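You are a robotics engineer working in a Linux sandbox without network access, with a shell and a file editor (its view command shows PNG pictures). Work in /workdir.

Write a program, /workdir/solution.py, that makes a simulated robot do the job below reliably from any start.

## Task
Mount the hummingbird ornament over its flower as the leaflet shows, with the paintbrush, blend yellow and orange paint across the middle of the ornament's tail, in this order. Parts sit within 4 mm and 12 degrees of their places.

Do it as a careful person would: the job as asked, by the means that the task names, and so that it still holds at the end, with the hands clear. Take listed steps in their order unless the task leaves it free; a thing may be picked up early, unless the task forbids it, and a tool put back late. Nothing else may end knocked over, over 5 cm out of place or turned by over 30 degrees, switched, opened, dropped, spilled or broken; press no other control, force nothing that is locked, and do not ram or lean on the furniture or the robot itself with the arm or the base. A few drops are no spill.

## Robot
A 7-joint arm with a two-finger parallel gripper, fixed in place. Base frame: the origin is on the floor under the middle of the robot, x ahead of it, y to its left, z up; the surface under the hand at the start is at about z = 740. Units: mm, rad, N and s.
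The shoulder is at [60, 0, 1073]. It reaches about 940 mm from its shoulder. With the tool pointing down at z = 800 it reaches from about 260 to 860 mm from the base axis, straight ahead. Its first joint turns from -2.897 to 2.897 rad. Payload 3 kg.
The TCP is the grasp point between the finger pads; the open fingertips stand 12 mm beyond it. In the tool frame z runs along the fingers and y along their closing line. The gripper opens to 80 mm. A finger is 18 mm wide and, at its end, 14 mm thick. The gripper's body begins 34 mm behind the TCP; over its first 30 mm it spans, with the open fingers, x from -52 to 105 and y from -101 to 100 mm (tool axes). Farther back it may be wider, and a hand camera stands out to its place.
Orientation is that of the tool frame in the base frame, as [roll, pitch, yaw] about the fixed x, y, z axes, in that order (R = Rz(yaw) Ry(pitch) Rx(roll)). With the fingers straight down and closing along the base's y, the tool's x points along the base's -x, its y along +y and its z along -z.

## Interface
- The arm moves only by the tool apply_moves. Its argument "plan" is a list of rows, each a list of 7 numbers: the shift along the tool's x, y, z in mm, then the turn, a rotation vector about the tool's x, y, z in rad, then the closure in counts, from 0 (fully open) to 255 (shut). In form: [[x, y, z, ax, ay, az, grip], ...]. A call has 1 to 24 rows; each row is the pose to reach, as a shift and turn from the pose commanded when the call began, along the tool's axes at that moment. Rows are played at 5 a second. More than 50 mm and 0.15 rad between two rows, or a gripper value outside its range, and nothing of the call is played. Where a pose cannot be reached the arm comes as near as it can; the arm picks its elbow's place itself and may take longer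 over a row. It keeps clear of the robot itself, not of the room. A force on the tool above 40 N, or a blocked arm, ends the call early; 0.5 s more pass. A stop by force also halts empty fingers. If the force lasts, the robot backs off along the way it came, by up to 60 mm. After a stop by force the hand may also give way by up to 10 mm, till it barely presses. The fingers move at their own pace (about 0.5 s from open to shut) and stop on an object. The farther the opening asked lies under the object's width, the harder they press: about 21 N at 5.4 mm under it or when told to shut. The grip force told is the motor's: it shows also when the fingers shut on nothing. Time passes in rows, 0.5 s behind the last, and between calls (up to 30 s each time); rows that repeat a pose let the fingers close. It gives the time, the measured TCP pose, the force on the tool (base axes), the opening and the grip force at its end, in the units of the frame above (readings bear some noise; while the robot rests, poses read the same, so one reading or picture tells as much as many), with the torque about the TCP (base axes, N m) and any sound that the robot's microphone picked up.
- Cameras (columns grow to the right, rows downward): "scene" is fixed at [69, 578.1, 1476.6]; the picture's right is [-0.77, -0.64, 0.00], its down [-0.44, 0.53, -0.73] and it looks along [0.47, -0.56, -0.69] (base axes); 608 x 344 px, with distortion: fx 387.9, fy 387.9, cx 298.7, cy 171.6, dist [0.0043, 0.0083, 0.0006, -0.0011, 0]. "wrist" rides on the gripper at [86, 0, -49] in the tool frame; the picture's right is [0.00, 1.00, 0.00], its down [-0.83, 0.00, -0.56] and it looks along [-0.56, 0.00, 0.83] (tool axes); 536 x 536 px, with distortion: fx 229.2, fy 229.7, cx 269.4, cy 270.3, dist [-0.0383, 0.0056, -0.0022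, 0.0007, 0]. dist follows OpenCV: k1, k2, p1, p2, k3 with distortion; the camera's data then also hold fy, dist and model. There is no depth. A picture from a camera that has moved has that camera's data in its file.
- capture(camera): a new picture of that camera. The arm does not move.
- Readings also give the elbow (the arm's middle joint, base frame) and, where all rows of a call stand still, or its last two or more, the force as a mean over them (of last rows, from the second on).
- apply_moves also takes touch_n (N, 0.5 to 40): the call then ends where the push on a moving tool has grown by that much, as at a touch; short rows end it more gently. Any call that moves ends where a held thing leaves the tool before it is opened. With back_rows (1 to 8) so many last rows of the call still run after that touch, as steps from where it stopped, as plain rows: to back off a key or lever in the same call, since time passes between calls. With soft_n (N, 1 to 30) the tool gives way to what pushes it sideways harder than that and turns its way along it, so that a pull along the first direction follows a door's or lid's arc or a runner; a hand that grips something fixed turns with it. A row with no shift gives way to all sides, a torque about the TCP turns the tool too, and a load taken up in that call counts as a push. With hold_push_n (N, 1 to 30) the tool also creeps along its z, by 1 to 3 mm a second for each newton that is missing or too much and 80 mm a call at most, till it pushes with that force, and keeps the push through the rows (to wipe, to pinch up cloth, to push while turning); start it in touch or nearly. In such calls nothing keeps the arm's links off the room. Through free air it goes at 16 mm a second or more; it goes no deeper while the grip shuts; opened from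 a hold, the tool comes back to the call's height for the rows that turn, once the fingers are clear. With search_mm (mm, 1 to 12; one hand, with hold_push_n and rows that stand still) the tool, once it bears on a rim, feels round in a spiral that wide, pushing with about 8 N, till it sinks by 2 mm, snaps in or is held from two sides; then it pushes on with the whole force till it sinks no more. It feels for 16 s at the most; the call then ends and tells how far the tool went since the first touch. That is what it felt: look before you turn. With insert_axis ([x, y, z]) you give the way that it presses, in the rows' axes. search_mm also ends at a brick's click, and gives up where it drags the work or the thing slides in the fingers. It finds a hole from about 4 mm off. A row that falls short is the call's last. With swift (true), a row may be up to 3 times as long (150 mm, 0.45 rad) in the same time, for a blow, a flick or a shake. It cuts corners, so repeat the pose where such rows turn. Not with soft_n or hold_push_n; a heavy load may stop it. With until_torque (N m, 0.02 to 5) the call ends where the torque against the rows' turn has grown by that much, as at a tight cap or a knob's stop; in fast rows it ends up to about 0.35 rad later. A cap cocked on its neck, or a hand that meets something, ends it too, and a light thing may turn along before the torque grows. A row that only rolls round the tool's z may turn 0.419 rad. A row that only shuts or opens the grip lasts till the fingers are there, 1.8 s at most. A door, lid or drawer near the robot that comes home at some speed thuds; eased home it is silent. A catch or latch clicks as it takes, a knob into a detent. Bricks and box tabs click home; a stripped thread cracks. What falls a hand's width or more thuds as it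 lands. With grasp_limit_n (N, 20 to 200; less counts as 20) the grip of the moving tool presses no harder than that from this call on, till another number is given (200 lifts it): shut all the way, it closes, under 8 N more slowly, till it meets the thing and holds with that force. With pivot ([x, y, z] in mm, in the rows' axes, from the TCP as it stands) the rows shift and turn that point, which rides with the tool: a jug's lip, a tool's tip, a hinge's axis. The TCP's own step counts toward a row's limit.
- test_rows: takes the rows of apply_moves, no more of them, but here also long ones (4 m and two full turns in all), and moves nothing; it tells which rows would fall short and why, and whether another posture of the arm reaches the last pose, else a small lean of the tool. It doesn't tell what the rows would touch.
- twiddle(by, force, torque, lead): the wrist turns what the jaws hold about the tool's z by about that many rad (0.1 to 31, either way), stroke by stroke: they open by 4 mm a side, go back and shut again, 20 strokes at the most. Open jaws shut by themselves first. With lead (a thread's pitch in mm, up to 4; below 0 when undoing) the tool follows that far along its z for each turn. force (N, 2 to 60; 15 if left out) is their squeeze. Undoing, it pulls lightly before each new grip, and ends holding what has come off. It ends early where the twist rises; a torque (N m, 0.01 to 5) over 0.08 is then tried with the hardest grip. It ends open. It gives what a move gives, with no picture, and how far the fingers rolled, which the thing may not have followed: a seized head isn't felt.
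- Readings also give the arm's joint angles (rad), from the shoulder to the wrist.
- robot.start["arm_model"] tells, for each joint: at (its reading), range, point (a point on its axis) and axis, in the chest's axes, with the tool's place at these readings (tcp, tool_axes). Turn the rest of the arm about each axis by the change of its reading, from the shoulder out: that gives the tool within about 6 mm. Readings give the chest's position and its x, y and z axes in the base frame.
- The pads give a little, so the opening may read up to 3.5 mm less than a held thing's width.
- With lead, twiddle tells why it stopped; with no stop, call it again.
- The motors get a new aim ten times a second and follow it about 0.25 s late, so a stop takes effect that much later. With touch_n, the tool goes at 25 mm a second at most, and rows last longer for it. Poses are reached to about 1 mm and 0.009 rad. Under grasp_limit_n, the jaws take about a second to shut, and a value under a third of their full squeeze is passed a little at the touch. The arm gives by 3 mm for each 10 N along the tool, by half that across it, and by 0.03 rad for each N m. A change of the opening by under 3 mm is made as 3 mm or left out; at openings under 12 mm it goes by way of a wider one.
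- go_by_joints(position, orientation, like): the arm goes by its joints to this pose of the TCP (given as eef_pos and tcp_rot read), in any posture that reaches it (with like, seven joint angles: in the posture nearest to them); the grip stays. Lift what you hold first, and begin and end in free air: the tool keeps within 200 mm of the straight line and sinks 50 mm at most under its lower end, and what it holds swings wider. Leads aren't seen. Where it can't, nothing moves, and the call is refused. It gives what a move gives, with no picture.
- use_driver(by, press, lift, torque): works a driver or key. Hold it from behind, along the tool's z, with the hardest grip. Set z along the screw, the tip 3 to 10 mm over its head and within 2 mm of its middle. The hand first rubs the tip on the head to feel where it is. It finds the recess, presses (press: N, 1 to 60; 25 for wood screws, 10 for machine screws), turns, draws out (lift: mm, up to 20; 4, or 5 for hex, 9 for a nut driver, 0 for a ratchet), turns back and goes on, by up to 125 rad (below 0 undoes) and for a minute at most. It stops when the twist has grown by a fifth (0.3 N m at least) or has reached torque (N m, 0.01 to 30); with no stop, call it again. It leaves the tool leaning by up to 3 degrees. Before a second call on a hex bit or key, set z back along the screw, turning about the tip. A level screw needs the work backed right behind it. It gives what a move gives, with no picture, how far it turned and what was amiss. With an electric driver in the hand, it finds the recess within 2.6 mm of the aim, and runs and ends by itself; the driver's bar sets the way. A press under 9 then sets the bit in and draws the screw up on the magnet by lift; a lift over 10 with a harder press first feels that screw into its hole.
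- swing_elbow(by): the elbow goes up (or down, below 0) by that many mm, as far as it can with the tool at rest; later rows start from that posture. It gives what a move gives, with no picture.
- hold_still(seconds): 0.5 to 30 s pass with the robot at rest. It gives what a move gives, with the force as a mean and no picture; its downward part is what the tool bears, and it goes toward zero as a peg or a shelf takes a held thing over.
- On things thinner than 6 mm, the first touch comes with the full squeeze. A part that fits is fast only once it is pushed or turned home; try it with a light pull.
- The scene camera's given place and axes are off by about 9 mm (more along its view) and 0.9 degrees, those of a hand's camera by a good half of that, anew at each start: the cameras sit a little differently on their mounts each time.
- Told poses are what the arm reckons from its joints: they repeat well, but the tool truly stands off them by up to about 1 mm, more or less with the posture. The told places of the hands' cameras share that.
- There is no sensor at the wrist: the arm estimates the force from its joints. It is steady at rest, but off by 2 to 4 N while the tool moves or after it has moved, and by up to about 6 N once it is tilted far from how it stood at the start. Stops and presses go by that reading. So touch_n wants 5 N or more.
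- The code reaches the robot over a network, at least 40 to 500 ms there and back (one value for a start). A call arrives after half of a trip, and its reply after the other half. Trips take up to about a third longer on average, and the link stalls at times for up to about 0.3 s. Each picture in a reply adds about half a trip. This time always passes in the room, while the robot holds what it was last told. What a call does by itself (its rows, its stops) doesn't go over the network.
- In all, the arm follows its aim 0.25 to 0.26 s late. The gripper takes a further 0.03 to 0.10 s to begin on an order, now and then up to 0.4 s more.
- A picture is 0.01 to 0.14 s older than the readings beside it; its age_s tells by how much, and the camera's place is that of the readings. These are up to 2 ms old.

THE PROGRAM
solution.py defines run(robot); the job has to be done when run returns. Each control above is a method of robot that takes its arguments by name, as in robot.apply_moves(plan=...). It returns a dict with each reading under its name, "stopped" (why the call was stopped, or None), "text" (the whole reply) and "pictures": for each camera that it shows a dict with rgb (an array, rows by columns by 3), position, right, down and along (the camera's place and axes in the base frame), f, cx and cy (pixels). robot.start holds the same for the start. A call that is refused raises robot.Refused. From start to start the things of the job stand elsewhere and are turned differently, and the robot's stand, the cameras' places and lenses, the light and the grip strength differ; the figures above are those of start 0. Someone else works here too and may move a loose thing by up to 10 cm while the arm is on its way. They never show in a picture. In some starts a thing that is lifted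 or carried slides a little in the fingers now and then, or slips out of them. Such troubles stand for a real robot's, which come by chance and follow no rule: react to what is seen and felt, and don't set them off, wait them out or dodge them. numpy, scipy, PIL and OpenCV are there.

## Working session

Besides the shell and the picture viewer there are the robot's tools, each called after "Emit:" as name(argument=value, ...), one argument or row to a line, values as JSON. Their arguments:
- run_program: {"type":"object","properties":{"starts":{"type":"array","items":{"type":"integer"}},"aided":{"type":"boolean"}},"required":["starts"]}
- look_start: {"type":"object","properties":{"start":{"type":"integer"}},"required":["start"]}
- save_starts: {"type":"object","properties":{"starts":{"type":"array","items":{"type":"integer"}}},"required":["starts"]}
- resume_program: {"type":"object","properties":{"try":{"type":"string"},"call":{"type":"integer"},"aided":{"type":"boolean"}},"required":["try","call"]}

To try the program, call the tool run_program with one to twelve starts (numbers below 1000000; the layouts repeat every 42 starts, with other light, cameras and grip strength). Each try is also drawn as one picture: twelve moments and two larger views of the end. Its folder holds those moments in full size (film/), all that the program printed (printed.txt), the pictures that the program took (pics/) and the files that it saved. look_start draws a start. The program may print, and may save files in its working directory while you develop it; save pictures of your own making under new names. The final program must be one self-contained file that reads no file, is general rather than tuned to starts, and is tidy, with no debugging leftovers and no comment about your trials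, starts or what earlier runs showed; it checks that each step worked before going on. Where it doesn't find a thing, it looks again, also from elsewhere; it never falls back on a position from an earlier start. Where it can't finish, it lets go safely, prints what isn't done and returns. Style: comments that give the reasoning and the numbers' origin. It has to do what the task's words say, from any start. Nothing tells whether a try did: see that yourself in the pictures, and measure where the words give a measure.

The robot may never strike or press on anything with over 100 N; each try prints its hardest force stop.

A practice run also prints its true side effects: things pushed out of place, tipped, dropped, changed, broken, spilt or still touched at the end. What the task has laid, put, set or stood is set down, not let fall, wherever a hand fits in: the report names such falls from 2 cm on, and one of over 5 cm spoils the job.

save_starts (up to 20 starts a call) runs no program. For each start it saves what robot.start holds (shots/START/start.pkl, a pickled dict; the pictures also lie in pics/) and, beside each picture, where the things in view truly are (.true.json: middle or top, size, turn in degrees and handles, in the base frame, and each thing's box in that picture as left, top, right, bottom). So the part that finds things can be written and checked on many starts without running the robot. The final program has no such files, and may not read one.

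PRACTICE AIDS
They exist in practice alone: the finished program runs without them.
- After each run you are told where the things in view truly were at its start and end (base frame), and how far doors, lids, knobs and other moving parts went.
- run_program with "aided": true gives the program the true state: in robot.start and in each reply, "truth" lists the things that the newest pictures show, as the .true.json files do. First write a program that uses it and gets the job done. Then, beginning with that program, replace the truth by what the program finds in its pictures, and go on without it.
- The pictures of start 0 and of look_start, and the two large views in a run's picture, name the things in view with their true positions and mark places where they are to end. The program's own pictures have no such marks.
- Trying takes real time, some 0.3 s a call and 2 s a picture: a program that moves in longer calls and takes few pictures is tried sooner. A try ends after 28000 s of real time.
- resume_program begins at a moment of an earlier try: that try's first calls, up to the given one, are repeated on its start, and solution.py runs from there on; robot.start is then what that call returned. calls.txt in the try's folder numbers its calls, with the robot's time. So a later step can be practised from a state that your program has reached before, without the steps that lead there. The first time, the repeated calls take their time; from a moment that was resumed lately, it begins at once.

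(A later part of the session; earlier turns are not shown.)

```bash
cd /workdir; cat src/40_shapes.py src/45_stances.py src/55_held.py
```

```text
# ---------------------------------------------------------------------------------------------
# The things' shapes, measured from close pictures of the hand camera. Each has its origin in
# the middle of its foot, but for the brush, whose origin is its middle.
# ---------------------------------------------------------------------------------------------

def square(x, y, half_x, half_y, z):
    return np.array([(x + i * half_x, y + j * half_y, z)
                     for i, j in [(1, 1), (-1, 1), (-1, -1), (1, -1)]], float)


def box(half_x, half_y, low, high):
    return np.vstack([square(0, 0, half_x, half_y, low), square(0, 0, half_x, half_y, high)])


def grid(xs, ys, zs):
    return np.stack(np.meshgrid(xs, ys, zs, indexing="ij"), -1).reshape(-1, 3).astype(float)


def border(half_x, half_y, z):
    return np.vstack([grid(np.linspace(-half_x, half_x, 9), [-half_y, half_y], z),
                      grid([-half_x, half_x], np.linspace(-half_y, half_y, 8)[1:-1], z)])


def rings(*sections, sides=24):
    """A solid of revolution about z from (height, radius) pairs."""
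    angles = np.arange(sides) * 2 * math.pi / sides
    return np.vstack([np.c_[r * np.cos(angles), r * np.sin(angles), np.full(sides, z)]
                      for z, r in sections])


def balls(*spheres):
    """Points on spheres (x, y, z, radius), whose convex hull is a rounded solid."""
    k = np.arange(60) + 0.5
    z = 1 - 2 * k / len(k)
    ball = np.c_[np.sqrt(1 - z * z) * np.cos(2.39996 * k), np.sqrt(1 - z * z) * np.sin(2.39996 * k), z]
    return np.vstack([np.add(s[:3], s[3] * ball) for s in spheres])


def thinned(points, spacing):
    return points[np.unique(np.round(points / spacing), axis=0, return_index=True)[1]]


class Shape:
    """Convex pieces, marks (outlines on faces that look along +z) and colour patches.

    A patch is (colour class, points, weight); one of negative weight lies just outside the
    thing, where its colour has to end. The first patch has the thing's main colour. outlined
    limits the fitted outline to so many of the pieces. solids are the pieces as they are felt,
    where that differs from their looks."""

    def __init__(self, pieces, marks=(), patches=(), spacing=5.0, outlined=None, solids=None):
        self.pieces = [piece[ConvexHull(piece).vertices] for piece in pieces]
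        self.solids = solids or self.pieces
        self.marks, self.patches, self.outlined = marks, patches, outlined or len(pieces)
        self.colour = patches[0][0] if patches else None
        self.corners = np.vstack(self.pieces)
        self.boxes = np.array([(piece.min(0), piece.max(0)) for piece in self.pieces])
        self.middle = (self.corners.min(0) + self.corners.max(0)) / 2
        self.radius = np.linalg.norm(self.corners - self.middle, axis=1).max()
        self.planes, cloud = [], [self.corners]
        for piece in self.pieces:
            hull = ConvexHull(piece)
            self.planes.append(hull.equations)
            for triangle in piece[hull.simplices]:
                longest = np.linalg.norm(triangle - np.roll(triangle, 1, 0), axis=1).max()
                n = math.ceil(1.5 * longest / spacing)
                i, j = np.triu_indices(n + 1)
                cloud.append(np.c_[i, j - i, n - j] @ triangle / n)
        self.cloud = thinned(np.vstack(cloud), spacing)

    def hides(self, T, eye, points):
        """Which lines of sight from the eye to the points pass through the shape, or graze it."""
        eye, sight = apply(inverse(T), eye), (points - eye) @ T[:3, :3]
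        length = np.linalg.norm(sight, axis=1)
        hidden = np.zeros(len(points), bool)
        if (np.linalg.norm(np.cross(sight, self.middle - eye), axis=1) > (self.radius + 2) * length).all():
            return hidden
        for planes in self.planes:
            rate = sight @ planes[:, :3].T + 1e-9
            crossing = (1.0 - planes[:, :3] @ eye - planes[:, 3]) / rate
            entry = np.where(rate < 0, crossing, 0).max(1)
            # The last 3 mm do not count, so that a thing is not hidden by what it stands on.
            hidden |= entry < np.minimum(np.where(rate > 0, crossing, 1).min(1), 1 - 3 / length)
        return hidden


PLINTH_TOP, POST_LENGTH, STEM_LENGTH, LEAF_HEIGHT = 20.0, 90.0, 68.0, 13.0
POST_HOLE, STEM_HOLE = (-35.0, 5.0), (31.0, -8.0)
PLINTH = Shape(
    [box(79.7, 44.7, 0, PLINTH_TOP)],
    [square(*POST_HOLE, 7.45, 7.45, PLINTH_TOP), square(*STEM_HOLE, 4.4, 4.4, PLINTH_TOP),
     square(0, 0, 79.7, 44.7, PLINTH_TOP)],
    [("slate", np.vstack([border(76, 41, PLINTH_TOP), border(55, 25, PLINTH_TOP)]), 1.0),
     ("slate", border(88, 53, PLINTH_TOP / 2), -0.6),
     ("black", np.vstack([square(*POST_HOLE, 4.5, 4.5, PLINTH_TOP), (*STEM_HOLE, PLINTH_TOP)]), 0.2)],
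    spacing=8)

# The drying block holds post and stem upright at the start, in holes 14 mm deep.
BLOCK_TOP, POST_IN_BLOCK, STEM_IN_BLOCK = 18.0, shift(25, 0, 4), shift(75, 0, 4)
BLOCK = Shape(
    [box(100, 30, 0, BLOCK_TOP)], [square(0, 0, 100, 30, BLOCK_TOP)],
    [("pine", np.vstack([border(96, 26, BLOCK_TOP), border(60, 14, BLOCK_TOP)]), 1.0),
     ("pine", border(108, 38, 9), -0.6)], spacing=8)
POST = Shape(
    [box(6.85, 6.85, 0, POST_LENGTH)],
    [square(0, 0, 2.8, 2.8, POST_LENGTH), square(0, 0, 6.75, 6.75, POST_LENGTH)],
    [("oak", grid([-5, 5], [-5, 5], np.linspace(3, 88, 10)), 1.0),
     ("warm", grid([-5, 5], [-5, 5], [30, 60, POST_LENGTH]), 0.3)], spacing=4)
STEM = Shape(
    [box(3.85, 3.85, 0, STEM_LENGTH)], [square(0, 0, 3.8, 3.8, STEM_LENGTH)],
    [("green", grid([-2.5, 2.5], [-2.5, 2.5], np.linspace(2, 66, 10)), 1.0)], spacing=4)

BLADE = np.array([(x, side * y, z) for side in (1, -1) for z in (0, 3.3) for x, y in [
    (8, 3.9), (11, 8.7), (15, 11.9), (20, 13.8), (25, 14.3), (31, 12.8), (37, 9.9), (50, 0.2)]])
LEAF = Shape(
    [rings((0, 10), (11.6, 10), (LEAF_HEIGHT, 8.5)), BLADE], [square(0, 0, 4.4, 4.4, LEAF_HEIGHT)],
    [("green", np.vstack([rings((2, 8.5), (11, 8), sides=8), 0.85 * BLADE[8:24] + (4, 0, 0)]), 1.0)],
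    spacing=4, solids=[box(8, 8, 0, LEAF_HEIGHT), BLADE])

PETAL = np.array([(23.3, 0, 30.8), (0, 0, 15), (0, 0, 18), (10, 0, 15)] + [
    (x, side * y, z) for side in (1, -1) for x, y, z in [(22.1, 2.7, 30.8), (17.5, 7.2, 30.8), (9.2, 3.8, 15)]])
FLOWER = Shape(
    [rings((0, 10.9), (15, 10.9))] + [apply(turn(k * 45 * DEG * Z), PETAL) for k in range(8)],
    [balls((0, 0, 23.7, 4.9))],
    [("red", rings((2, 9), (12, 9), (24, 14), (30, 18), (30, 21.5), sides=8), 1.0),
     ("yellow", square(0, 0, 2, 2, 24), 0.1)], spacing=4)

# The bird flies along +x; its origin is the lower end of its peg.
RIGHT_WING = [(9.1, -6.7, 33.5, 1.2), (14.0, -14.6, 41.6, 1.3), (15.7, -19.5, 45.4, 1.3),
              (20.1, -43.9, 66.1, 0.6), (3.3, -37.4, 61.3, 1.0), (-3.6, -31.8, 56.1, 1.2),
              (-8.7, -15.7, 41.7, 1.0), (-5.0, -5.7, 33.2, 1.0)]
LEFT_WING = [(8.5, 8.2, 33.3, 1.8), (14.5, 17.1, 41.2, 1.2), (16.4, 22.1, 44.1, 1.0),
             (18.3, 47.1, 59.3, 1.0), (2.8, 41.8, 56.7, 0.6), (-4.1, 35.1, 52.2, 1.1),
             (-9.3, 17.4, 39.9, 0.8), (-6.3, 7.2, 33.8, 0.8)]
TAIL = [(-16.7, 6.5, 32.0, 1.5), (-13.3, -6.6, 31.8, 0.8), (-23.3, 10.0, 34.2, 1.2),
        (-25.7, -10.2, 35.5, 0.6), (-34.9, 2.4, 38.9, 0.8), (-31.0, -5.0, 36.8, 0.8)]
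WING_POINTS = np.vstack([0.8 * np.array(wing)[:, :3] + 0.2 * np.mean(wing, 0)[:3]
                         for wing in (RIGHT_WING, LEFT_WING)])
BIRD = Shape(
    [balls((1.1, 0.1, 26.9, 11.9), (14.7, -0.1, 29.6, 9.4), (-11.5, 0.8, 30.5, 6.7)),
     balls((19.8, 0.2, 31.3, 9.4), (12.3, -0.2, 28.8, 9.4), (36.5, -3.5, 30.0, 0.9)),
     balls((33.2, -0.7, 29.2, 0.9), (56.6, -13.0, 27.6, 0.7)),
     balls(*RIGHT_WING), balls(*LEFT_WING), balls(*TAIL),
     balls((-31.8, 1.8, 37.2, 2.5), (-37.5, 2.4, 39.2, 1.3)), box(2.4, 2.4, 0, 18)], [],
    [("thing", np.vstack([WING_POINTS, np.array(TAIL)[:, :3] * (1, 0.7, 1), grid(0, 0, [3, 7, 11, 19]),
                          grid([-8, 4, 14], [-5, 5], [25, 33]), [(17, -41, 63.5), (16, 44, 57.5)]]), 1.0),
     ("dark", np.array([(22, 0, 33), (26, 0, 31), (31, -1, 30), (6, -34, 58), (0, -28, 53), (12, -38, 61),
                        (5, 37, 53), (-1, 30, 48), (11, 41, 56)], float), 0.4),
     ("warm", np.array([(-22, -4, 34), (-22, 5, 34), (-28, 0, 36), (-33, 2, 38), (0, 0, 4), (0, 0, 9)], float), 0.3)],
    spacing=4)

PAINTS = {"yellow": (-36, -17), "orange": (-30, 27), "blue": (7, 39), "green": (30, 7)}
DISH = Shape(
    [rings((0, 60.5), (9, 62.5))], [],
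    [("dish", rings((3, 10), (7, 57), sides=16), 1.0), ("dish", rings((5, 70)), -0.6)]
    + [(name, square(*place, 3, 3, 3), 0.15) for name, place in PAINTS.items()], spacing=8)
# The fingers may reach into it: a rim, and a floor with paint on it.
DISH.cloud = np.vstack([rings((0, 60.5), (5, 58), (9, 60), (9, 62.5), sides=90),
                        rings(*[(4, r) for r in range(6, 58, 7)], sides=48)])
REST = Shape(
    [box(45, 20, 0, 20)], [],
    [("pine", np.vstack([border(40, 16, 6), grid([-41, 41], [-15, 15], 18)]), 1.0),
     ("pine", border(55, 30, 6), -0.6)], spacing=8)

# The brush lies along x with its bristles at +x. These are flat, so that their width in a
# picture depends on the brush's roll and is no guide to their distance.
BRUSH_TIP = np.array([89.5, 0.0, 0.0])
BRUSH = Shape(
    [rings((-89.2, 2.2), (-60, 3.4), (-30, 4.2), (10, 5.0), (40, 4.5), (52, 4.2), sides=16)[:, [2, 0, 1]],
     rings((52, 4.2), (BRUSH_TIP[0], 4.2), sides=8)[:, [2, 0, 1]]],
    [grid(x, np.linspace(-2.5, 2.5, 5), z) for x, z in [(40.2, 4.2), (75.9, 2.5), (BRUSH_TIP[0], 0)]],     # ferrule and tip
    [("blue", grid(np.linspace(-86, 39, 20), [-1.5, 1.5], 0), 1.0),
     ("warm", grid(np.linspace(46, 87, 8), [-1.5, 1.5], 0), 0.4)], spacing=4, outlined=1)

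# The leaflet is a card that leans back on a folded leg; its face looks along -y.
LEAFLET_FACE = grid([-203, -190, -170, -140, -50, 50, 140, 170, 190, 203], 0, [8, 30, 70, 130])
LEAFLET = Shape(
    [np.vstack([grid([-210, 210], [-96, -92], 0), grid([-210, 210], [42, 46], 265)]),
     np.vstack([grid([-210, 210], [-60, 97], 0), grid([-210, 210], 10, 170)])], [],
    [("paper", LEAFLET_FACE @ [X, Y, (0, 0.52, 1)] - 95 * Y, 1.0),
     ("table", grid(np.linspace(-210, 210, 9), [-103, -115], 0), 0.6),
     ("table", grid([-270, -245, -228, -217, 217, 228, 245, 270], [-95, -85], 0), 0.6)], spacing=14)


# ---------------------------------------------------------------------------------------------
# How a part comes to rest when it is let go on the table. A direction is the one of its own
# that points down; it rolls to whichever neighbouring direction has its centre of mass lower.
# ---------------------------------------------------------------------------------------------

ALL_TURNS = np.array([pose(rotation=R) for R in Rotation.random(3000, random_state=0).as_matrix()])
Stance = collections.namedtuple("Stance", "pose fall rest")     # rest: the pose that it rolls to


def standing_on(shape, down):
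    """The pose over the table's origin with this direction down and the lowest point on the top."""
    T = inverse(frame((0, 0, 0), -np.asarray(down), Y if abs(down[1]) < 0.9 else X))
    T[:3, 3] = -T[:3, :3] @ shape.middle * (1, 1, 0) + (TABLE + (np.vstack(shape.solids) @ down).max()) * Z
    return T


@functools.cache
def stances_of(shape):
    """Ways to put a thing down from which its centre of mass sinks by less than 15 mm. A leaf on
    its back only comes right by tipping over its point, which takes 35 mm."""
    if shape is BRUSH:
        return [Stance(shift(z=TABLE + 5), 0.0, shift(z=TABLE + 5))]
    corners, volumes = np.vstack(shape.solids), [ConvexHull(piece).volume for piece in shape.solids]
    centre = np.average([piece.mean(0) for piece in shape.solids], 0, volumes)
    coarse = thinned(ALL_TURNS[:, 2, :3], 0.25)
    downs = np.vstack([coarse, ALL_TURNS[:, 2, :3], ConvexHull(corners).equations[:, :3]])
    heights = ((corners - centre) @ downs.T).max(0)
    # Steps of 25 degrees also roll it out of stances that a nudge would upset.
    lower = np.where(downs @ downs.T > math.cos(25 * DEG), heights, math.inf).argmin(1)
    rests = lower
    for _ in range(12):
        rests = lower[rests]
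    falls = heights - heights[rests]
    return [Stance(standing_on(shape, downs[k]), falls[k], standing_on(shape, downs[rests[k]]))
            for k in np.union1d(rests, range(len(coarse))) if falls[k] < (35 if shape is LEAF else 15)]


@functools.cache
def rests_of(shape):
    """The poses that a thing may lie in, less those that its symmetry makes look alike."""
    rests = {}
    for stance in stances_of(shape):
        up = np.round(4 * stance.rest[2, :3])
        rests.setdefault(tuple(up) if shape is LEAF else up[2], stance.rest)
    return list(rests.values())


# ---------------------------------------------------------------------------------------------
# What the fingers hold. The pads fix all but three freedoms: a part may slide along them (the
# tool's x and z) and pivot between them (about its y).
# ---------------------------------------------------------------------------------------------

STILL = np.array([0.7, 0.3, 0.7, 0.012, 0.02, 0.012])
SLID = np.array([2.5, 0.3, 2.5, 0.012, 0.15, 0.012])
WOBBLED = np.array([2.5, 1.0, 2.5, 0.07, 0.15, 0.07])
SLIDE_COST = 4.5      # a slide has to explain this many more points of the silhouette


class HeldPart:
    """Finds the held part's pose in one picture. grip is its last known pose in the tool frame;
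    behind lists the things (shape, pose) whose colours must not be taken for its own."""

    def __init__(self, view, shape, grip, behind):
        self.view, self.shape, self.before = view, shape, view.tool @ grip
        local = apply(grip, shape.cloud) * (1, 0, 1)
        pinched = local[(np.abs(local - 2 * Z) < 10).all(1)]
        self.pads = view.tool @ pose(pinched.mean(0) if len(pinched) else 2 * Z)
        self.own = np.max([colour_map(view, name) for name, _, weight in shape.patches if weight > 0.25], 0)
        self.only_own = self.own * view.unhidden()
        # Faces in the hand's shadow are too dark to show their colour.
        self.own = np.maximum(self.own, colour_map(view, "shade"))
        for other, T in behind:
            if other is not PLINTH and apply(inverse(view.camera @ shift(z=20)) @ T, other.corners)[:, 2].min() > 0:
                self.only_own[cv2.dilate(view.silhouette(other.pieces, T), np.ones((5, 5), np.uint8)) > 0] = 0

    def misses(self, T, shifts):
        """For copies of a pose moved by the shifts: how much of the silhouette is not borne out.

        It wants a step in the picture, with the part's colour on its inside only. The three
        freedoms move it up and down the picture, so its level stretches count most."""
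        view = self.view
        points, normals, _ = contour(view, self.shape.pieces, T)
        marks, mark_normals = marks_in_view(view, self.shape, T)
        outer = np.arange(len(points) + len(marks)) < len(points)
        points, normals = np.vstack([points, marks]), np.vstack([normals, mark_normals])
        pixels = view.project(apply(T, points) + np.reshape(shifts, (-1, 1, 3)))
        step = sample(view.image, pixels + 1.5 * normals) - sample(view.image, pixels - 1.5 * normals)
        miss = np.where(outer, 0.6, 0.3) * np.maximum(0, 1 - np.linalg.norm(step, axis=-1) / 20) - 0.15
        if self.shape is not BIRD:
            miss += outer * (1 - sample(self.own, pixels - 2.5 * normals)
                             + 0.6 * sample(self.only_own, pixels + 2.5 * normals))
        return (miss * sample(view.unhidden(), pixels)) @ (0.1 + normals[:, 1] ** 2)

    def guesses(self, T, count=4):
        """The likeliest slides and pivots, from a grid over all three."""
        local = inverse(self.pads) @ T
        focus = self.shape.marks[1].mean(0) if self.shape is BRUSH else self.shape.middle
        sight = unit((self.view.camera[:3, 3] - apply(T, focus)) @ self.pads[:3, :3] * (1, 0, 1))
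        # Across the line of sight a mm is 2 px; along it the picture changes little.
        shifts = grid(np.arange(-10, 10.1, 0.8), np.arange(-6, 6.1, 3), 0)[:, :2] @ [np.cross(Y, sight), sight]
        lever = np.linalg.norm(apply(local, self.shape.corners)[:, [0, 2]], axis=1).max()
        angles = np.linspace(-0.5, 0.5, 2 * int(lever / 3) + 1)
        changes = np.vstack([np.c_[shifts, np.tile(angle * Y, (len(shifts), 1))] for angle in angles])
        costs = ((changes / SLID) ** 2).sum(1) + np.concatenate(
            [self.misses(self.pads @ turn(angle * Y) @ local, shifts @ self.pads[:3, :3].T) for angle in angles])
        best = []
        for _ in range(count):
            best.append(changes[costs.argmin()])
            costs[(np.abs(changes - best[-1]) < (3, 1, 3, 1, 0.06, 1)).all(1)] = math.inf
        return best

    def fit(self, height=None):
        """The part's pose in the tool frame, and the fit's quality. height is that of the part's
        origin, if a touch has told it."""
        view, shape, T = self.view, self.shape, self.before
        # Wings and petals are no flat plates, so these also settle out of the pads' plane.
        still = STILL * (3 if shape is BIRD else 1)
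        slid = WOBBLED if shape in (BIRD, FLOWER) else SLID
        options = []
        for start in [None, np.zeros(6)] + self.guesses(T):
            spread = still if start is None else slid
            found, support = fit([view], shape, T, spread, self.pads, (), (4, 3, 2, 2), start, height)
            change = inverse(self.pads) @ found @ inverse(T) @ self.pads
            oddness = np.sum((np.r_[change[:3, 3], rotvec(change)] / spread) ** 2) + (0 if start is None else SLIDE_COST)
            options.append((self.misses(found, (0, 0, 0))[0] + oddness, found, support))
        _, found, support = min(options, key=lambda option: option[0])
        points = apply(found, shape.patches[0][1])
        points = points[in_sight(view, points)]
        share = sample(self.own, view.project(points)).mean() if len(points) > 2 else support
        return inverse(view.tool) @ found, (support + share) / 2


class HeldBrush(HeldPart):
    def misses(self, T, shifts):
        """The brush runs straight up the picture, so only what changes along it tells its pose:
        its colours, and the steps at both ends of ferrule and bristles."""
        view = self.view

        def seen(image, points):
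            return sample(image, view.project(apply(T, points) + np.reshape(shifts, (-1, 1, 3))))

        def share(colour, low, high, z):
            return seen(colour_map(view, colour), grid(np.linspace(low, high, 8), 0, z)).mean(-1)

        miss = (12 * (2 - share("blue", 33, 39.5, 4.2) - share("warm", 41, 47, 4.2))
                + 6 * (share("warm", 90, 96, 0) - share("warm", 83, 89, 0))
                + 6 * (share("blue", -104, -92, 0) - share("blue", -86, -74, 0)))
        for mark in self.shape.marks:
            step = (seen(view.image, mark + 0.6 * X) - seen(view.image, mark - 0.6 * X)).mean(1)
            miss -= 3 * np.log1p(np.linalg.norm(step, axis=-1) / 5)
        return miss
```

```bash
cd /workdir; cat src/30_vision.py; cat src/50_colour.py
```

```text
# ---------------------------------------------------------------------------------------------
# Pictures
# ---------------------------------------------------------------------------------------------

class Mount:
    """Where a camera is said to sit on the hand, and how it truly stands off that place."""

    def __init__(self, told):
        self.told = told
        self.error = np.eye(4)
        self.calibrated = False
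        self.table_colour = None


def told_camera(picture):
    axes = np.c_[picture["right"], picture["down"], picture["along"]]
    return pose(picture["position"], Rotation.from_matrix(axes).as_matrix())


class View:
    """One picture with its camera. gap is the fingers' opening; None for the fixed camera."""

    def __init__(self, picture, mount, gap=None):
        self.rgb = np.asarray(picture["rgb"])
        self.image = cv2.GaussianBlur(self.rgb.astype(np.float32), (0, 0), 0.6)
        self.told, self.mount, self.gap = told_camera(picture), mount, gap
        self.focal = np.array([picture["f"], picture.get("fy", picture["f"])])
        self.centre = np.array([picture["cx"], picture["cy"]])
        self.dist = np.array(picture.get("dist", np.zeros(5)), float)
        self.maps = {}

    @property
    def camera(self):
        return self.told @ self.mount.error

    @property
    def tool(self):
        """The tool's pose; the camera's told place is steadier than the eef_pos reading."""
        return self.told @ inverse(self.mount.told)

    def project(self, points, camera=None):
        local = apply(inverse(self.camera if camera is None else camera), points)
        flat = np.clip(local[..., :2] / np.maximum(local[..., 2:], 1.0), -1.9, 1.9)
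        x, y = flat[..., 0], flat[..., 1]
        k1, k2, p1, p2, k3 = self.dist
        r = x * x + y * y
        radial = 1 + r * (k1 + r * (k2 + r * k3))
        return np.stack([x * radial + 2 * p1 * x * y + p2 * (r + 2 * x * x),
                         y * radial + p1 * (r + 2 * y * y) + 2 * p2 * x * y],
                        -1) * self.focal + self.centre

    def rays(self, pixels):
        K = np.array([[self.focal[0], 0, self.centre[0]], [0, self.focal[1], self.centre[1]], Z])
        flat = cv2.undistortPoints(np.asarray(pixels, float).reshape(-1, 1, 2), K, self.dist)[:, 0]
        return unit(np.c_[flat, np.ones(len(flat))] @ self.camera[:3, :3].T)

    def on_plane(self, pixels, z):
        rays, origin = self.rays(pixels), self.camera[:3, 3]
        return origin + rays * ((z - origin[2]) / np.minimum(rays[:, 2], -1e-3))[:, None]

    def silhouette(self, pieces, T):
        mask = np.zeros(self.rgb.shape[:2], np.uint8)
        for piece in pieces:
            hull = cv2.convexHull(np.round(16 * self.project(apply(T, piece))).astype(np.int32))
            cv2.fillConvexPoly(mask, hull, 1, shift=4)
        return mask

    def unhidden(self):
        """1 where the picture shows the room rather than the hand."""
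        key = ("unhidden", self.mount.calibrated)
        if key not in self.maps:
            hidden = np.zeros(self.rgb.shape[:2], np.uint8)
            if self.gap is not None:
                boxes = np.array(finger_boxes(self.gap), float)
                corners = boxes[:, :1] + CORNER_BITS * (boxes[:, 1:] - boxes[:, :1])
                hidden = self.silhouette(corners, self.tool)
                # The edge of the gripper's body runs across the foot of the picture.
                edge = self.project(apply(self.tool, [(17, y, -34.5) for y in range(-60, 61, 20)]))
                rows, columns = np.ogrid[:len(hidden), :len(hidden[0])]
                hidden[rows > np.interp(columns, *edge.T)] = 1
                # An uncalibrated camera may be 10 mm off, 25 px at the fingers' distance.
                width = 5 if self.mount.calibrated else 51
                hidden = cv2.dilate(hidden, np.ones((width, width), np.uint8))
            hidden[:3] = hidden[-3:] = hidden[:, :3] = hidden[:, -3:] = 1
            self.maps[key] = 1.0 - hidden.astype(np.float32)
        return self.maps[key]


def sample(image, pixels, method=cv2.INTER_LINEAR):
    """The image's values at pixels of any shape (..., 2); zero outside."""
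    flat = np.asarray(pixels, np.float32).reshape(-1, 2)
    padded = np.resize(flat, (len(flat) // 1024 + 1, 1024, 2))      # remap wants a 2-D grid
    values = cv2.remap(image, padded, None, method).reshape((-1,) + image.shape[2:])
    return values[:len(flat)].reshape(np.shape(pixels)[:-1] + image.shape[2:])


# ---------------------------------------------------------------------------------------------
# Fitting shapes to pictures. A shape is a union of convex pieces, so its outline in a picture
# is made of the pieces' convex hulls; marks are flat openings in its top faces.
# ---------------------------------------------------------------------------------------------

def rim(pixels, points, spacing):
    """Points along the convex hull of a projected piece, with the outward normals there."""
    order = cv2.convexHull(pixels.astype(np.float32), returnPoints=False)[:, 0]
    after = np.roll(order, -1)
    edges = pixels[after] - pixels[order]
    lengths = np.linalg.norm(edges, axis=1) + 1e-9
    ends = np.cumsum(lengths)
    along = np.arange(spacing / 2, ends[-1], spacing)
    k = np.searchsorted(ends, along)
    share = (1 - (ends[k] - along) / lengths[k])[:, None]
    normals = unit(np.c_[edges[:, 1], -edges[:, 0]])
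    return (points[order[k]] * (1 - share) + points[after[k]] * share, normals[k],
            (normals, (normals * pixels[order]).sum(1)))


def contour(view, pieces, T, spacing=2.0):
    """Points of the pieces' joint silhouette (in their frame), its normals in the picture, and
    the number of each point's piece."""
    rims = [rim(view.project(apply(T, piece)), piece, spacing) for piece in pieces]
    owner = np.concatenate([np.full(len(r[0]), k) for k, r in enumerate(rims)])
    points, normals = np.vstack([r[0] for r in rims]), np.vstack([r[1] for r in rims])
    outside = view.project(apply(T, points)) + 1.5 * normals
    keep = np.ones(len(points), bool)
    for k, (_, _, (sides, offsets)) in enumerate(rims):
        keep &= (owner == k) | ((outside @ sides.T - offsets).max(1) > 0)
    return points[keep], normals[keep], owner[keep]


def in_sight(view, points, hidden_by=()):
    """Which points neither the hand nor one of the things (shape, pose) in hidden_by covers."""
    seen = sample(view.unhidden(), view.project(points)) > 0.99
    for shape, T in hidden_by:
        seen &= ~shape.hides(T, view.camera[:3, 3], points)
    return seen


def marks_in_view(view, shape, T, spacing=2.0):
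    """Points on the marks that face the camera, and their normals in the picture."""
    eye = apply(inverse(T), view.camera[:3, 3])
    rims = [rim(view.project(apply(T, mark)), mark, spacing)
            for mark in shape.marks if unit(eye - mark.mean(0))[2] > 0.3]
    return np.vstack([np.empty((0, 3))] + [r[0] for r in rims]), np.vstack([np.empty((0, 2))] + [r[1] for r in rims])


def outline(view, shape, T, hidden_by=(), spacing=2.0):
    """The points of silhouette and marks that are in sight, and their normals in the picture."""
    points, normals, owner = contour(view, shape.pieces, T, spacing)
    marks, mark_normals = marks_in_view(view, shape, T, spacing / 2)
    points = np.vstack([points[owner < shape.outlined], marks])
    normals = np.vstack([normals[owner < shape.outlined], mark_normals])
    seen = in_sight(view, apply(T, points), hidden_by)
    return points[seen], normals[seen]


def find_edges(view, pixels, normals, reach):
    """How far along each normal the strongest nearby colour step lies, and whether there is one."""
    steps = np.arange(-reach - 1, reach + 1.01, 0.25)
    lines = pixels[:, None] + steps[:, None] * normals[:, None]
    across = (normals[:, ::-1] * (1, -1))[:, None]
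    profile = sum(sample(view.image, lines + k * across, cv2.INTER_CUBIC) for k in (-0.8, 0, 0.8)) / 3
    slope = np.linalg.norm(profile[:, 4:] - profile[:, :-4], axis=2)
    steps = steps[2:-2]
    peaks = (slope[:, 2:-2] >= slope[:, 1:-3]) & (slope[:, 2:-2] > slope[:, 3:-1])
    nearness = np.exp(-0.5 * (steps[2:-2] / (0.8 * reach)) ** 2)
    best = 2 + np.argmax(np.sqrt(slope[:, 2:-2]) * peaks * nearness, axis=1)
    rows = np.arange(len(pixels))
    left, top, right = (slope[rows, best + k] for k in (-2, 0, 2))
    vertex = np.clip(0.5 * (left - right) / np.minimum(left - 2 * top + right, -1e-6), -1, 1)
    # Grain alone gives slopes of up to about 3 grey levels a pixel.
    return steps[best] + 0.5 * vertex, peaks[rows, best - 2] & (top > 4)


def twist(x):
    return shift(*x[:3]) @ turn(x[3:6])


def adjust(sightings, place, spread, reaches, x=None, also=lambda x: ()):
    """Gauss-Newton fit of parameters to the edges seen, held to zero by their spread.

    sightings lists (view, shape, hidden_by); place(x) gives each one's shape and camera pose.
    also(x) gives further misfits, scaled like pixels.
    Returns the parameters and the share of the outline that has an edge within a pixel."""
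    spread = np.asarray(spread, float)
    free = np.flatnonzero(spread)
    x = np.zeros(len(spread)) if x is None else np.array(x, float)
    support = 0.0
    for reach in reaches:
        marks, count = [], 0
        for (view, shape, hidden_by), (T, camera) in zip(sightings, place(x)):
            points, normals = outline(view, shape, T, hidden_by)
            pixels = view.project(apply(T, points), camera)
            offsets, found = find_edges(view, pixels, normals, reach)
            marks.append((view, points[found], normals[found], ((pixels * normals).sum(1) + offsets)[found]))
            count += len(points)
        edges = sum(len(m[1]) for m in marks)
        if edges < 12:
            return x, 0.0

        def misfit(x):
            return np.concatenate([(view.project(apply(T, points), camera) * normals).sum(1) - seen
                                   for (view, points, normals, seen), (T, camera) in zip(marks, place(x))]
                                  + [also(x)])

        residual = misfit(x)
        jacobian = np.stack([(misfit(x + 1e-4 * np.eye(len(x))[k]) - residual) / 1e-4 for k in free], 1)
        step = np.zeros(len(free))
        for _ in range(6):
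            # Cauchy weights. Neighbouring points share their errors, so each counts as 1.5 px.
            weight = 1 / (1 + ((residual + jacobian @ step) / (0.25 * reach)) ** 2) / 1.5 ** 2
            weight[edges:] = 1 / 1.5 ** 2
            step = -np.linalg.solve((jacobian.T * weight) @ jacobian + np.diag(spread[free] ** -2),
                                    (jacobian.T * weight) @ residual + x[free] / spread[free] ** 2)
        x[free] += step
        support = np.sum(np.abs(residual + jacobian @ step)[:edges] < 1.0) / count
    return x, support


def fit(views, shape, T, spread, about=None, hidden_by=(), reaches=(5, 4, 3, 2, 2), start=None, height=None):
    """Refines a pose. spread: how far it may shift along and turn about the axes of `about`
    (by default the base's axes at the shape's origin); zero holds that freedom fixed.
    start is a first guess of that change, and height one that a touch has told for the origin."""
    about = pose(T[:3, 3]) if about is None else about
    local = inverse(about) @ T

    def place(x):
        return [(about @ twist(x) @ local, view.camera) for view in views]

    def touch(x):
        return [] if height is None else [((about @ twist(x) @ local)[2, 3] - height) / 0.15]

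    x, support = adjust([(view, shape, hidden_by) for view in views], place, spread, reaches, start, touch)
    return about @ twist(x) @ local, support


def calibrate(views, shape, T):
    """Fits the hand camera's true place, together with a known shape standing on the table.

    Each view also gets a small freedom of its own, for the arm's posture-dependent error."""
    mount = views[0].mount
    spread = [6, 6, 10, DEG, DEG, DEG] + [20, 20, 0.4, 0, 0, 0.2]
    spread += [0.3, 0.3, 0.3, 0.08 * DEG, 0.08 * DEG, 0.08 * DEG] * len(views)
    before = mount.error

    def place(x):
        return [(T @ twist(x[6:12]), view.told @ before @ twist(x) @ twist(x[12 + 6 * k:]))
                for k, view in enumerate(views)]

    x, support = adjust([(view, shape, ()) for view in views], place, spread, (12, 9, 6, 4, 3, 2, 2))
    mount.error = before @ twist(x)
    return T @ twist(x[6:12]), support


# ---------------------------------------------------------------------------------------------
# Colours. A colour is (log red/green, log blue/green) less the same for the blue table top in
# that picture, which takes out exposure and colour cast. The class limits were read off
# pictures of the things.
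# ---------------------------------------------------------------------------------------------

def chroma(view):
    """Per pixel: redness, blueness and log brightness, each relative to the table's."""
    if "chroma" not in view.maps:
        red, green, blue = np.moveaxis(np.log(np.maximum(view.image, 0) + 6), 2, 0)
        colour = np.dstack([red - green, blue - green, green])
        if view.mount.table_colour is None:
            # The first picture looks straight at the table, which fills most of its middle.
            view.mount.table_colour = np.median(colour[100:320, 130:400], axis=(0, 1))
        reference = view.mount.table_colour
        table = (np.linalg.norm((colour - reference)[..., :2], axis=2) < 0.08) & (view.unhidden() > 0)
        if table.sum() > 5000:
            reference = np.median(colour[table], axis=0)
        view.maps["chroma"] = (colour - reference).astype(np.float32)
    return np.moveaxis(view.maps["chroma"], 2, 0)


def above(value, limit, softness=0.06):
    return np.clip((value - limit) / (2 * softness) + 0.5, 0, 1)


def near(a, b, centre, radius):
    return above(radius, np.hypot(a - centre[0], b - centre[1]), 0.3 * radius)


COLOURS = {
    "table": lambda a, b, v: near(a, 0.7 * b, (-0.01, 0), 0.09),
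    "slate": lambda a, b, v: near(a, b, (0.14, -0.06), 0.07),
    "dish": lambda a, b, v: near(a, b, (0.16, -0.17), 0.085),
    "paper": lambda a, b, v: near(a, b, (0.21, -0.16), 0.08) * above(v, -0.3, 0.3),
    "pine": lambda a, b, v: near(a, b, (0.36, -0.44), 0.13),
    "oak": lambda a, b, v: near(a, b, (0.54, -0.55), 0.13),
    "green": lambda a, b, v: above(-b, 0.42, 0.15) * above(0.05, a),
    "red": lambda a, b, v: above(a, 0.65, 0.2) * above(b, -0.55, 0.1),
    "blue": lambda a, b, v: above(b, 0.18, 0.08) * above(0.05, a),
    "yellow": lambda a, b, v: above(-b, 0.9, 0.15) * above(a, 0.2) * above(0.62, a),
    "orange": lambda a, b, v: above(-b, 0.7, 0.1) * above(a, 0.66),
    "warm": lambda a, b, v: above(a, 0.27) * above(-b, 0.27),
    "dark": lambda a, b, v: above(-v, 0.7, 0.25) * above(a, 0.12),
    "shade": lambda a, b, v: above(-v, 0.6, 0.15),
    "black": lambda a, b, v: above(-v, 0.9, 0.3),
    "thing": lambda a, b, v: above(np.hypot(a, 0.8 * b), 0.15, 0.06),
}


def colour_map(view, name):
    """How well each pixel fits a colour class, from 0 to 1."""
    if name not in view.maps:
        view.maps[name] = COLOURS[name](*chroma(view)).astype(np.float32)
    return view.maps[name]


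class Evidence:
    """What some views show of the colour classes, less what known things account for."""

    def __init__(self, views, known=()):
        self.views, self.known, self.maps = views, known, {}

    def of(self, view, name):
        if (view, name) not in self.maps:
            taken = np.zeros(view.rgb.shape[:2], np.uint8)
            for shape, T in self.known:
                if shape is DISH and name in PAINTS:
                    taken |= view.silhouette([rings((3, 13)) + (*PAINTS[name], 0)], T)
                # Leaflet and bird show every colour.
                elif name in ("thing", shape.colour) or (name != "table" and shape in (LEAFLET, BIRD)):
                    taken |= view.silhouette(shape.pieces, T)
            taken = cv2.dilate(taken, np.ones((5, 5), np.uint8))
            self.maps[view, name] = colour_map(view, name) * (1 - np.float32(0.7) * taken)
        return self.maps[view, name]

    def at(self, name, points, views=None):
        """The mean fit to a colour class at these points; near views are sharper and count more."""
        total, weight = 0.0, 1e-3
        for view in self.views if views is None else views:
            pixels = view.project(points)
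            share = sample(view.unhidden(), pixels) * (
                400 / np.linalg.norm(points - view.camera[:3, 3], axis=-1)) ** 3
            total, weight = total + share * sample(self.of(view, name), pixels), weight + share
        return total / weight

    def best_views(self, point, radius, count=4):
        """The views that show most of the surroundings of a point, and show them largest."""
        around = point + rings((0, 0.4 * radius), (0, radius), sides=6)
        worth = [sample(view.unhidden(), view.project(around)).mean() ** 2
                 / np.linalg.norm(point - view.camera[:3, 3]) for view in self.views]
        return [self.views[k] for k in np.argsort(worth)[::-1][:count] if worth[k] > 0]

    def agreement(self, shape, poses, views=None):
        """For each pose, how well the shape's patches fit their colours; 1 at best."""
        poses = np.asarray(poses)
        total = sum(weight * self.at(name, points @ np.swapaxes(poses[..., :3, :3], -1, -2)
                                     + poses[..., None, :3, 3], views).mean(-1)
                    for name, points, weight in shape.patches)
        return total / sum(max(patch[2], 0) for patch in shape.patches)


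# ---------------------------------------------------------------------------------------------
# Searching for things. Blobs of a thing's colour give places, a set of turns gives poses at
# each place, random steps improve the best of those, and the edges settle the rest.
# ---------------------------------------------------------------------------------------------

RANDOM = np.random.default_rng(0)
FLAT = np.array([1, 1, 0, 0, 0, 1.0])       # the freedoms of a thing that slides on the table
FREE = np.ones(6)
YAWS = np.array([turn(k * 10 * DEG * Z) for k in range(36)])


def blobs(evidence, shape, centre, reach, height, allowed, count):
    """The places within reach of a centre where most of the shape's main colour is seen."""
    cell = 4.0 if shape.radius < 150 else 12.0
    axis = np.arange(-reach, reach + 1, cell)
    points = grid(centre[0] + axis, centre[1] + axis, height)
    inside = allowed(points) & (np.linalg.norm(points[:, :2] - centre[:2], axis=1) <= reach)
    seen = np.zeros(len(points), np.float32)
    seen[inside] = evidence.at(shape.colour, points[inside]) ** 2
    seen = cv2.GaussianBlur(seen.reshape(len(axis), -1), (0, 0), 0.35 * shape.radius / cell).ravel() * inside
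    places = []
    while len(places) < count and seen.max() > 0.02:
        places.append(points[seen.argmax()])
        seen[np.linalg.norm(points - places[-1], axis=1) < 0.6 * shape.radius] = 0
    return places


def improve(score, poses, middle, spread, axes=np.eye(3)):
    """Lets each pose climb to a better score by random steps of shrinking size.

    spread is the first step's size along and about the axes, which pass through middle."""
    poses = np.array(poses)
    best, rows = score(poses), np.arange(len(poses))
    for scale in np.geomspace(1, 0.08, 10):
        steps = RANDOM.normal(size=(len(poses), 40, 6)) * spread * scale
        turns = Rotation.from_rotvec(steps[..., 3:].reshape(-1, 3) @ axes.T).as_matrix()
        tried = np.repeat(poses[:, None], 40, 1)
        centres = tried[..., :3, :3] @ middle + tried[..., :3, 3] + steps[..., :3] @ axes.T
        tried[..., :3, :3] = turns.reshape(len(poses), 40, 3, 3) @ tried[..., :3, :3]
        tried[..., :3, 3] = centres - tried[..., :3, :3] @ middle
        scores = score(tried)
        winner = scores.argmax(1)
        better = scores[rows, winner] > best
        poses[better], best[better] = tried[rows, winner][better], scores[rows, winner][better]
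    return poses, best


def settle(evidence, shape, T, freedom, views=None, reaches=(5, 4, 3, 2, 2)):
    """Fits a pose to the edges. Returns it with its quality: the mean of the colours' agreement
    and the edges' support."""
    views = evidence.best_views(apply(T, shape.middle), shape.radius) if views is None else views
    T, support = fit(views, shape, T, freedom * (4, 4, 4, 0.1, 0.1, 0.1), pose(apply(T, shape.middle)),
                     evidence.known, reaches)
    return T, (support + float(evidence.agreement(shape, T, views))) / 2


def search(evidence, shape, places, stance=None, freedom=FREE):
    """The best pose at one of the places and its quality. stance is a pose whose tilt and height
    the search begins with; without one the thing may lie any way."""
    middle, found = shape.patches[0][1].mean(0), []
    kept, placed = (20, FREE) if stance is None else (4, FLAT)
    for place in places:
        views = evidence.best_views(place, shape.radius)
        if not views:
            continue
        poses = ALL_TURNS.copy() if stance is None else YAWS @ stance
        poses[:, :3, 3] += (place - poses[:, :3, :3] @ middle - poses[:, :3, 3]) * placed[:3]

        def score(poses):
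            return evidence.agreement(shape, poses, views)

        starts = []
        for k in np.argsort(-score(poses)):
            if all(np.trace(poses[k, :3, :3].T @ T[:3, :3]) < 1 + 2 * math.cos(0.5) for T in starts):
                starts.append(poses[k])
                if len(starts) == kept:
                    break
        spread = freedom * np.repeat([0.15 * shape.radius, 0.15], 3)
        found += [(value, T, views) for T, value in zip(*improve(score, starts, middle, spread))]
    found.sort(key=lambda option: -option[0])
    settled = [settle(evidence, shape, T, freedom, views) for value, T, views in found[:kept + 2]
               if value > 0.8 * found[0][0]]
    return max(settled, key=lambda option: option[1], default=(None, 0.0))


def survey_targets(evidence):
    """Places for overview pictures, (point, azimuth, tilt), over table that the views show.

    There has to be table to either side of the hand too, as a wall may stand at its edge."""
    patch = grid(range(-150, 51, 20), range(-30, 31, 20), 0)
    targets = []
    for radius, tilt, azimuths in [(450, 10 * DEG, range(-90, 91, 30)), (760, 25 * DEG, range(-100, 101, 20))]:
        for azimuth in np.array(azimuths) * DEG:
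            place = shift(SHOULDER[0], 0, TABLE) @ turn(azimuth * Z) @ shift(radius)
            if all(evidence.at("table", apply(place, patch + side * Y)).mean() > 0.25 for side in (-130, 130)):
                targets.append((place[:3, 3], azimuth, tilt))
    return targets


def table_outline(evidence):
    """The corners of the table top: the convex hull of the largest stretch of its colour."""
    axis = np.arange(-1300, 1301, 10.0)
    points = grid(axis, axis, TABLE)
    mask = (evidence.at("table", points) > 0.7).reshape(len(axis), -1).astype(np.uint8)
    mask = cv2.morphologyEx(mask, cv2.MORPH_OPEN, np.ones((3, 3), np.uint8))
    _, labels, stats, _ = cv2.connectedComponentsWithStats(mask)
    top = points[labels.ravel() == 1 + stats[1:, cv2.CC_STAT_AREA].argmax(), :2]
    return ConvexHull(top)
```

```bash
cd /workdir; cat dev/ed.py; cat dev/v3.py; cat dev/v4.py; cat dev/t1.py; cat dev/p2.py; ls runs; ls start0 start0/pics
```

```text
def sub(f,a,b):
    f='/workdir/'+f; s=open(f).read(); assert s.count(a)==1,(f,a,s.count(a)); open(f,'w').write(s.replace(a,b))
def between(f,a,b,new):
    f='/workdir/'+f; s=open(f).read(); i=s.index(a); j=s.index(b,i) if b else len(s); open(f,'w').write(s[:i]+new+s[j:])
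exec(open('/workdir/dev/ld.py').read())
# v3 run idx,idx,... [radius scale cols]: logged pictures with the overlay of what the program believed just after each
def load2(run):
    L=pickle.load(open('runs/'+run+'/log.pkl','rb')); V=[]
    for k,l in enumerate(L):
        n=L[min(k+1,len(L)-1)]; m=Mount(L[-1]['told']); m.error=L[-1]['error']; m.calibrated=True; m.table_colour=V[0].mount.table_colour if V else L[-1].get('colour')
        v=View(l['pic'],m,l['last']['finger_gap']); v.tag=l['tag']; v.truth=l.get('truth'); v.last=l['last']; v.l=l; v.n=n
        if not V: chroma(v)
        V.append(v)
    return V
if __name__=='__main__':
    V=load2(sys.argv[1]); ims=[]; r=int(sys.argv[3]) if len(sys.argv)>3 else 200; s=float(sys.argv[4]) if len(sys.argv)>4 else 1.2
    for k in sys.argv[2].split(','):
        raw=k.endswith('r'); k=int(k.rstrip('r')); v=V[k]
        n=v.n if v.n['held']==v.l['held'] else v.l
        items=[(SHAPES[a],T) for a,T in n['poses'].items() if a!='leaflet' and apply(inverse(v.camera),T[:3,3])[2]>30]
        if n['held']: items=[(SHAPES[n['held']],v.tool@n['grip'])]+items
        ims.append(draw(v,[] if raw else items,c=(268,int(sys.argv[6]) if len(sys.argv)>6 else 300),r=r,s=s,txt=f'{k} {v.tag}'))
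    mont(ims,'dev/a.png',int(sys.argv[5]) if len(sys.argv)>5 else 3,1)
# v4 RUN idx,.. name x,y,z [radius scale cols]: crops about a point of a thing
__name__='x'
exec(open('/workdir/dev/v3.py').read())
V=load2(sys.argv[1]); name=sys.argv[3]; p=np.array(eval(sys.argv[4]),float); r=int(sys.argv[5]); s=float(sys.argv[6]); ims=[]
for k in sys.argv[2].split(','):
    raw=k.endswith('r'); k=int(k.rstrip('r')); v=V[k]; T=v.n['poses'].get(name,v.l['poses'].get(name))
    if T is None: T=v.tool@v.n['grip']
    ims.append(draw(v,[] if raw else [(SHAPES[name],T)],c=v.project(apply(T,p)),r=r,s=s,txt=f'{k} {v.tag}'))
mont(ims,'dev/a.png',int(sys.argv[7]),1)
# rectified tail: t1.py RUN idx,idx..
__name__='x'
exec(open('/workdir/dev/v3.py').read())
V=load2(sys.argv[1]); ims=[]
for k in map(int,sys.argv[2].split(',')):
    v=V[k]; T=v.n['poses']['bird']
    P=grid(np.arange(-42,-8,0.08),np.arange(-17,17,0.08),0); P[:,2]=36.3-(P[:,0]+25)*math.tan(18*DEG)
    im=sample(v.rgb,v.project(apply(T,P)),cv2.INTER_CUBIC).reshape(425,425,3).copy()
    for x in range(-40,-9,5):
        r=int((x+42)/0.08); cv2.line(im,(0,r),(14,r),(255,255,255),1); cv2.putText(im,str(x),(15,r+4),0,0.4,(255,255,255))
        for y in range(-15,16,5): cv2.circle(im,(int((y+17)/0.08),r),1,(255,255,255),-1)
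    cv2.putText(im,f'{k} {v.tag}',(120,14),0,0.5,(255,0,0)); ims.append(im)
n=int(sys.argv[3]) if len(sys.argv)>3 else 3
while len(ims)%n: ims.append(0*ims[0])
cv2.imwrite('dev/a.png',np.vstack([np.hstack(ims[i:i+n]) for i in range(0,len(ims),n)])[...,::-1])
# planning on the true layouts
__name__='x'
exec(open('/workdir/dev/v3.py').read()); exec(open('/workdir/dev/d1.py').read())
from tr import things
L=pickle.load(open('runs/011_start0/log.pkl','rb')); B=L[43]['poses']['bird']; B0=inverse(shift(388,13,740)@turn(173*DEG*Z))@B
def layout(i):
    th=things(i); S=Scene((69,578,1476)); leaves=[t for t in th if t['name']=='clay leaf']
    for n in SHAPES:
        ts=[t for t in th if t['name']==TN[n]]
        if n=='upper leaf': ts=ts[1:]
        if not ts: continue
        t=ts[0]; Y_=turn(t['yaw']*DEG*Z); c=np.array(t['centre'])
        if n=='bird' and t['tilt']>45 and c[2]<762: T=shift(c[0],c[1],740)@Y_@B0
        elif n=='bird':
            ax=rotvec(B0)*(1,1,0); T=shift(*c)@Y_@turn(unit(ax)*t['tilt']*DEG)@shift(*-BIRD.middle); T[2,3]+=max(0,740-apply(T,BIRD.corners)[:,2].min())
        elif n=='brush': T=shift(*c)@Y_
        else: T=shift(*c)@Y_@shift(*-SHAPES[n].middle); T[2,3]=744 if n in('post','stem') else 740
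        S.poses[n]=T
    S.table=ConvexHull(np.array([(-900,-900),(1000,-900),(1000,900),(-900,900)]))
    J=(Painter if 'Painter' in globals() else Assembler).__new__(Painter if 'Painter' in globals() else Assembler); J.scene=S; J.held=None
    return J
class Done(Exception): pass
if sys.argv[0].endswith('p2.py'):
  for i in eval(sys.argv[1]):
    J=layout(i); S=J.scene; out=[]; t0=time.time()
    if 'plinth' not in S.poses: print(i,'no plinth'); continue
    J.find=lambda n: None
    for name in SEATS:
        if name in S.poses:
            use=J.mounting_use(name); log=[]
            def take(n,g): log.append((g,S.poses[n],S.cloud(n))); J.held=n; out.append(f'[{n} {g.tool[:3,3].round().tolist()} w{g.width} sk{g.skew/DEG:.0f} {pose_cost(S.poses[n]@entry(g),g,S.cloud(n)):.1f}]') if g.cost>=1 or n!=name else 0
            def put(T): S.poses[J.held]=T; log.append(None)
            J.take,J.put_down=take,put
            try:
                J.fetch(name,use); g,T,pts=log[-1]; w=J.ways_in(name,g,pts)[0]
                out.append(f"{name[:5]} {'RE%d '%(len(log)//2) if len(log)>1 else ''}{g.cost:.1f}+{pose_cost(T@g.tool,g,pts):.1f}+{w[0]:.1f}"+(f" e{w[2]}{'x' if abs(g.tool[0,1])>.9 else 'y'}" if 'leaf' in name else ''))
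            except Setback as e: out.append(f'{name} FAIL {e}')
        else: out.append(name+' -')
        S.poses[name]=J.seat_pose(name); S.mounted.append(name)
    print(i,' | '.join(out),f'{time.time()-t0:.0f}s',flush=True)
002_start1
005_start4
006_start0
007_start4
008_start17
008_start20
008_start21
009_start13
009_start24
009_start3
010_start13
011_start0
012_start0
013_start0
014_start0
014_start5
015_start17
015_start2
015_start24
015_start31
016_start0
017_start0
018_start0
start0:
pics

start0/pics:
000_scene.json
000_scene.png
000_wrist.json
000_wrist.png
```

```bash
cd /workdir; ls runs/018_start0 runs/018_start0/film; cat runs/018_start0/printed.txt | tail -70; ls dev | head -100
```

```text
runs/018_start0:
calls.txt
film
film.png
log.pkl
pics
printed.txt
solution.py

runs/018_start0/film:
00_644s.png
01_644s.png
02_680s.png
03_680s.png
04_716s.png
05_716s.png
06_757s.png
07_757s.png
08_797s.png
09_797s.png
10_812s.png
11_812s.png
found dish p2 [589.0, -167.0, 744.0] tilt 0 truth d[1.4, 0.9, -0.5] yaw4.0 tilt0 z[740.0, 749.0]
found brush p4 [610.0, -209.0, 754.0] tilt 0 truth d[-0.4, 1.1, 0.6] yaw-146.0 tilt2 z[747.0, 760.0]
  take brush #11 at [10.0, 0.0, 10.0] z [0.0, 0.0, -1.0] y [0.0, -1.0, 0.0]
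    #17 1 {'grasp_limit_n': 25.0} -> z763.5 gap8.7 F[-0.2, -0.4, 0.5] 
    grip p7 q0.92 [-0.4, -0.1] 2.4 truth d[0.5, 0.9, 0.6] yaw-90.0 tilt32 z[757.0, 861.0] 
    puddle 91.76778218921191 [-4.1 -3.1  1. ]
    grip p8 q0.91 [-0.4, -0.2] 1.5 truth d[-0.3, 0.6, 0.9] yaw-90.0 tilt33 z[756.0, 863.0] 
    bristles [np.float32(0.51), np.float32(-2.32), np.float32(-0.01)] 1.0
    grip p9 q0.89 [-0.0, 0.0] -0.0 truth d[0.2, 1.0, 0.2] yaw-10.0 tilt44 z[866.0, 999.0] 
    sight bird p9 0.65 [0.19, 0.77, 0.77] [0.4, -0.4, -1.6] 
    grip p10 q0.85 [-0.6, 0.1] 2.5 truth d[-0.1, 0.3, 0.4] yaw-10.0 tilt42 z[867.0, 994.0] 
    sight bird p10 0.64 [0.16, 0.61, 0.42] [0.7, -0.4, -0.8] 
    gain [(-4.0, 0), (2, 0)] 0.41 0.98
    gain [(-3.69375, -3.5), (2, -3.5)] 0.52 1.12
    gain [(-3.69375, 3.5), (2, 3.5)] 0.49 1.13
    gain [(-2.775, -7), (2, -7)] 0.51 0.6
    gain [(-2.775, 7), (2, 7)] 0.58 1.28
    grip p11 q0.77 [-0.8, 0.0] 0.1 truth d[0.7, 0.1, 0.8] yaw-10.0 tilt44 z[756.0, 888.0] 
    puddle 77.79559271547012 [-3.15 -0.52  1.  ]
    grip p12 q0.72 [-0.5, -0.2] 1.6 truth d[0.1, 0.2, 1.2] yaw-10.0 tilt42 z[757.0, 885.0] 
    bristles [np.float32(0.86), np.float32(-1.55), np.float32(-1.13)] 1.0
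    grip p13 q0.67 [-1.4, 0.8] 0.7 truth d[-0.3, 1.0, 0.3] yaw20.0 tilt34 z[866.0, 974.0] 
    sight bird p13 0.53 [0.01, -0.63, -0.26] [-0.8, 1.4, -4.2] 
    grip p14 q0.63 [-0.6, -0.6] 1.8 truth d[0.2, 0.8, 0.9] yaw21.0 tilt32 z[868.0, 972.0] 
    sight bird p14 0.61 [-0.09, -0.06, 0.07] [0.3, -0.5, 0.5] 
    gain [(-1.5, -2.2), (4, -2.2)] 0.47 0.54
    gain [(-1.5, 2.2), (4, 2.2)] 0.48 0.56
    gain [(-1.5, -6.6), (4, -6.6)] 0.51 0.61
    gain [(-1.5, 6.6), (4, 6.6)] 0.47 0.56
  PUT DOWN brush #50 [609.69, -208.78, 753.6] [-0.5, -0.2, -146.5]
    grip p15 q0.73 [0.1, 0.1] 0.4 truth d[0.4, 1.6, 1.3] yaw-146.0 tilt1 z[776.0, 789.0] 
    #54 18 {'touch_n': 5.5} -> z763.4 gap8.7 F[-1.1, -0.2, -0.9] stopped in row 18: the force on the tool changed by as much as was ask
found brush p17 [609.0, -209.0, 754.0] tilt 1 truth d[0.1, 0.8, 0.5] yaw-147.0 tilt3 z[747.0, 760.0]
home [609.69, -208.78, 753.6] [-0.5, -0.2, -146.5] [609.23, -209.08, 753.53] [-0.9, -0.3, -146.5]
pictures 20 real 273 robot 811.8
a.png
b.png
b1.py
b2.py
b3.py
b4.py
b5.py
b5l.py
b6.py
b6l.py
birdfit.pkl
c1.py
c2.py
c3.py
cal.pkl
cal3.pkl
carve.npy
col.py
d1.py
d2.py
d3.py
e1.py
e2.py
e3.py
e4.py
e5.py
ed.py
f9.py
g1.py
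h1.py
h2.py
h3.py
h4.py
h5.py
h6.py
k1.py
k2.py
l1.py
ld.py
lin.py
logger.py
m1.py
m2.py
m3.py
mont.py
p1.py
p2.py
p3.py
p4.py
p5.py
p6.py
r1.py
res.py
s1.py
s2.py
s3.py
s4.py
state.py
t1.py
t2.py
t3.py
tr.py
trace.py
v0.py
v1.py
v2.py
v3.py
v4.py
x1.py
x2.py
xarm.py
xlib.py
```

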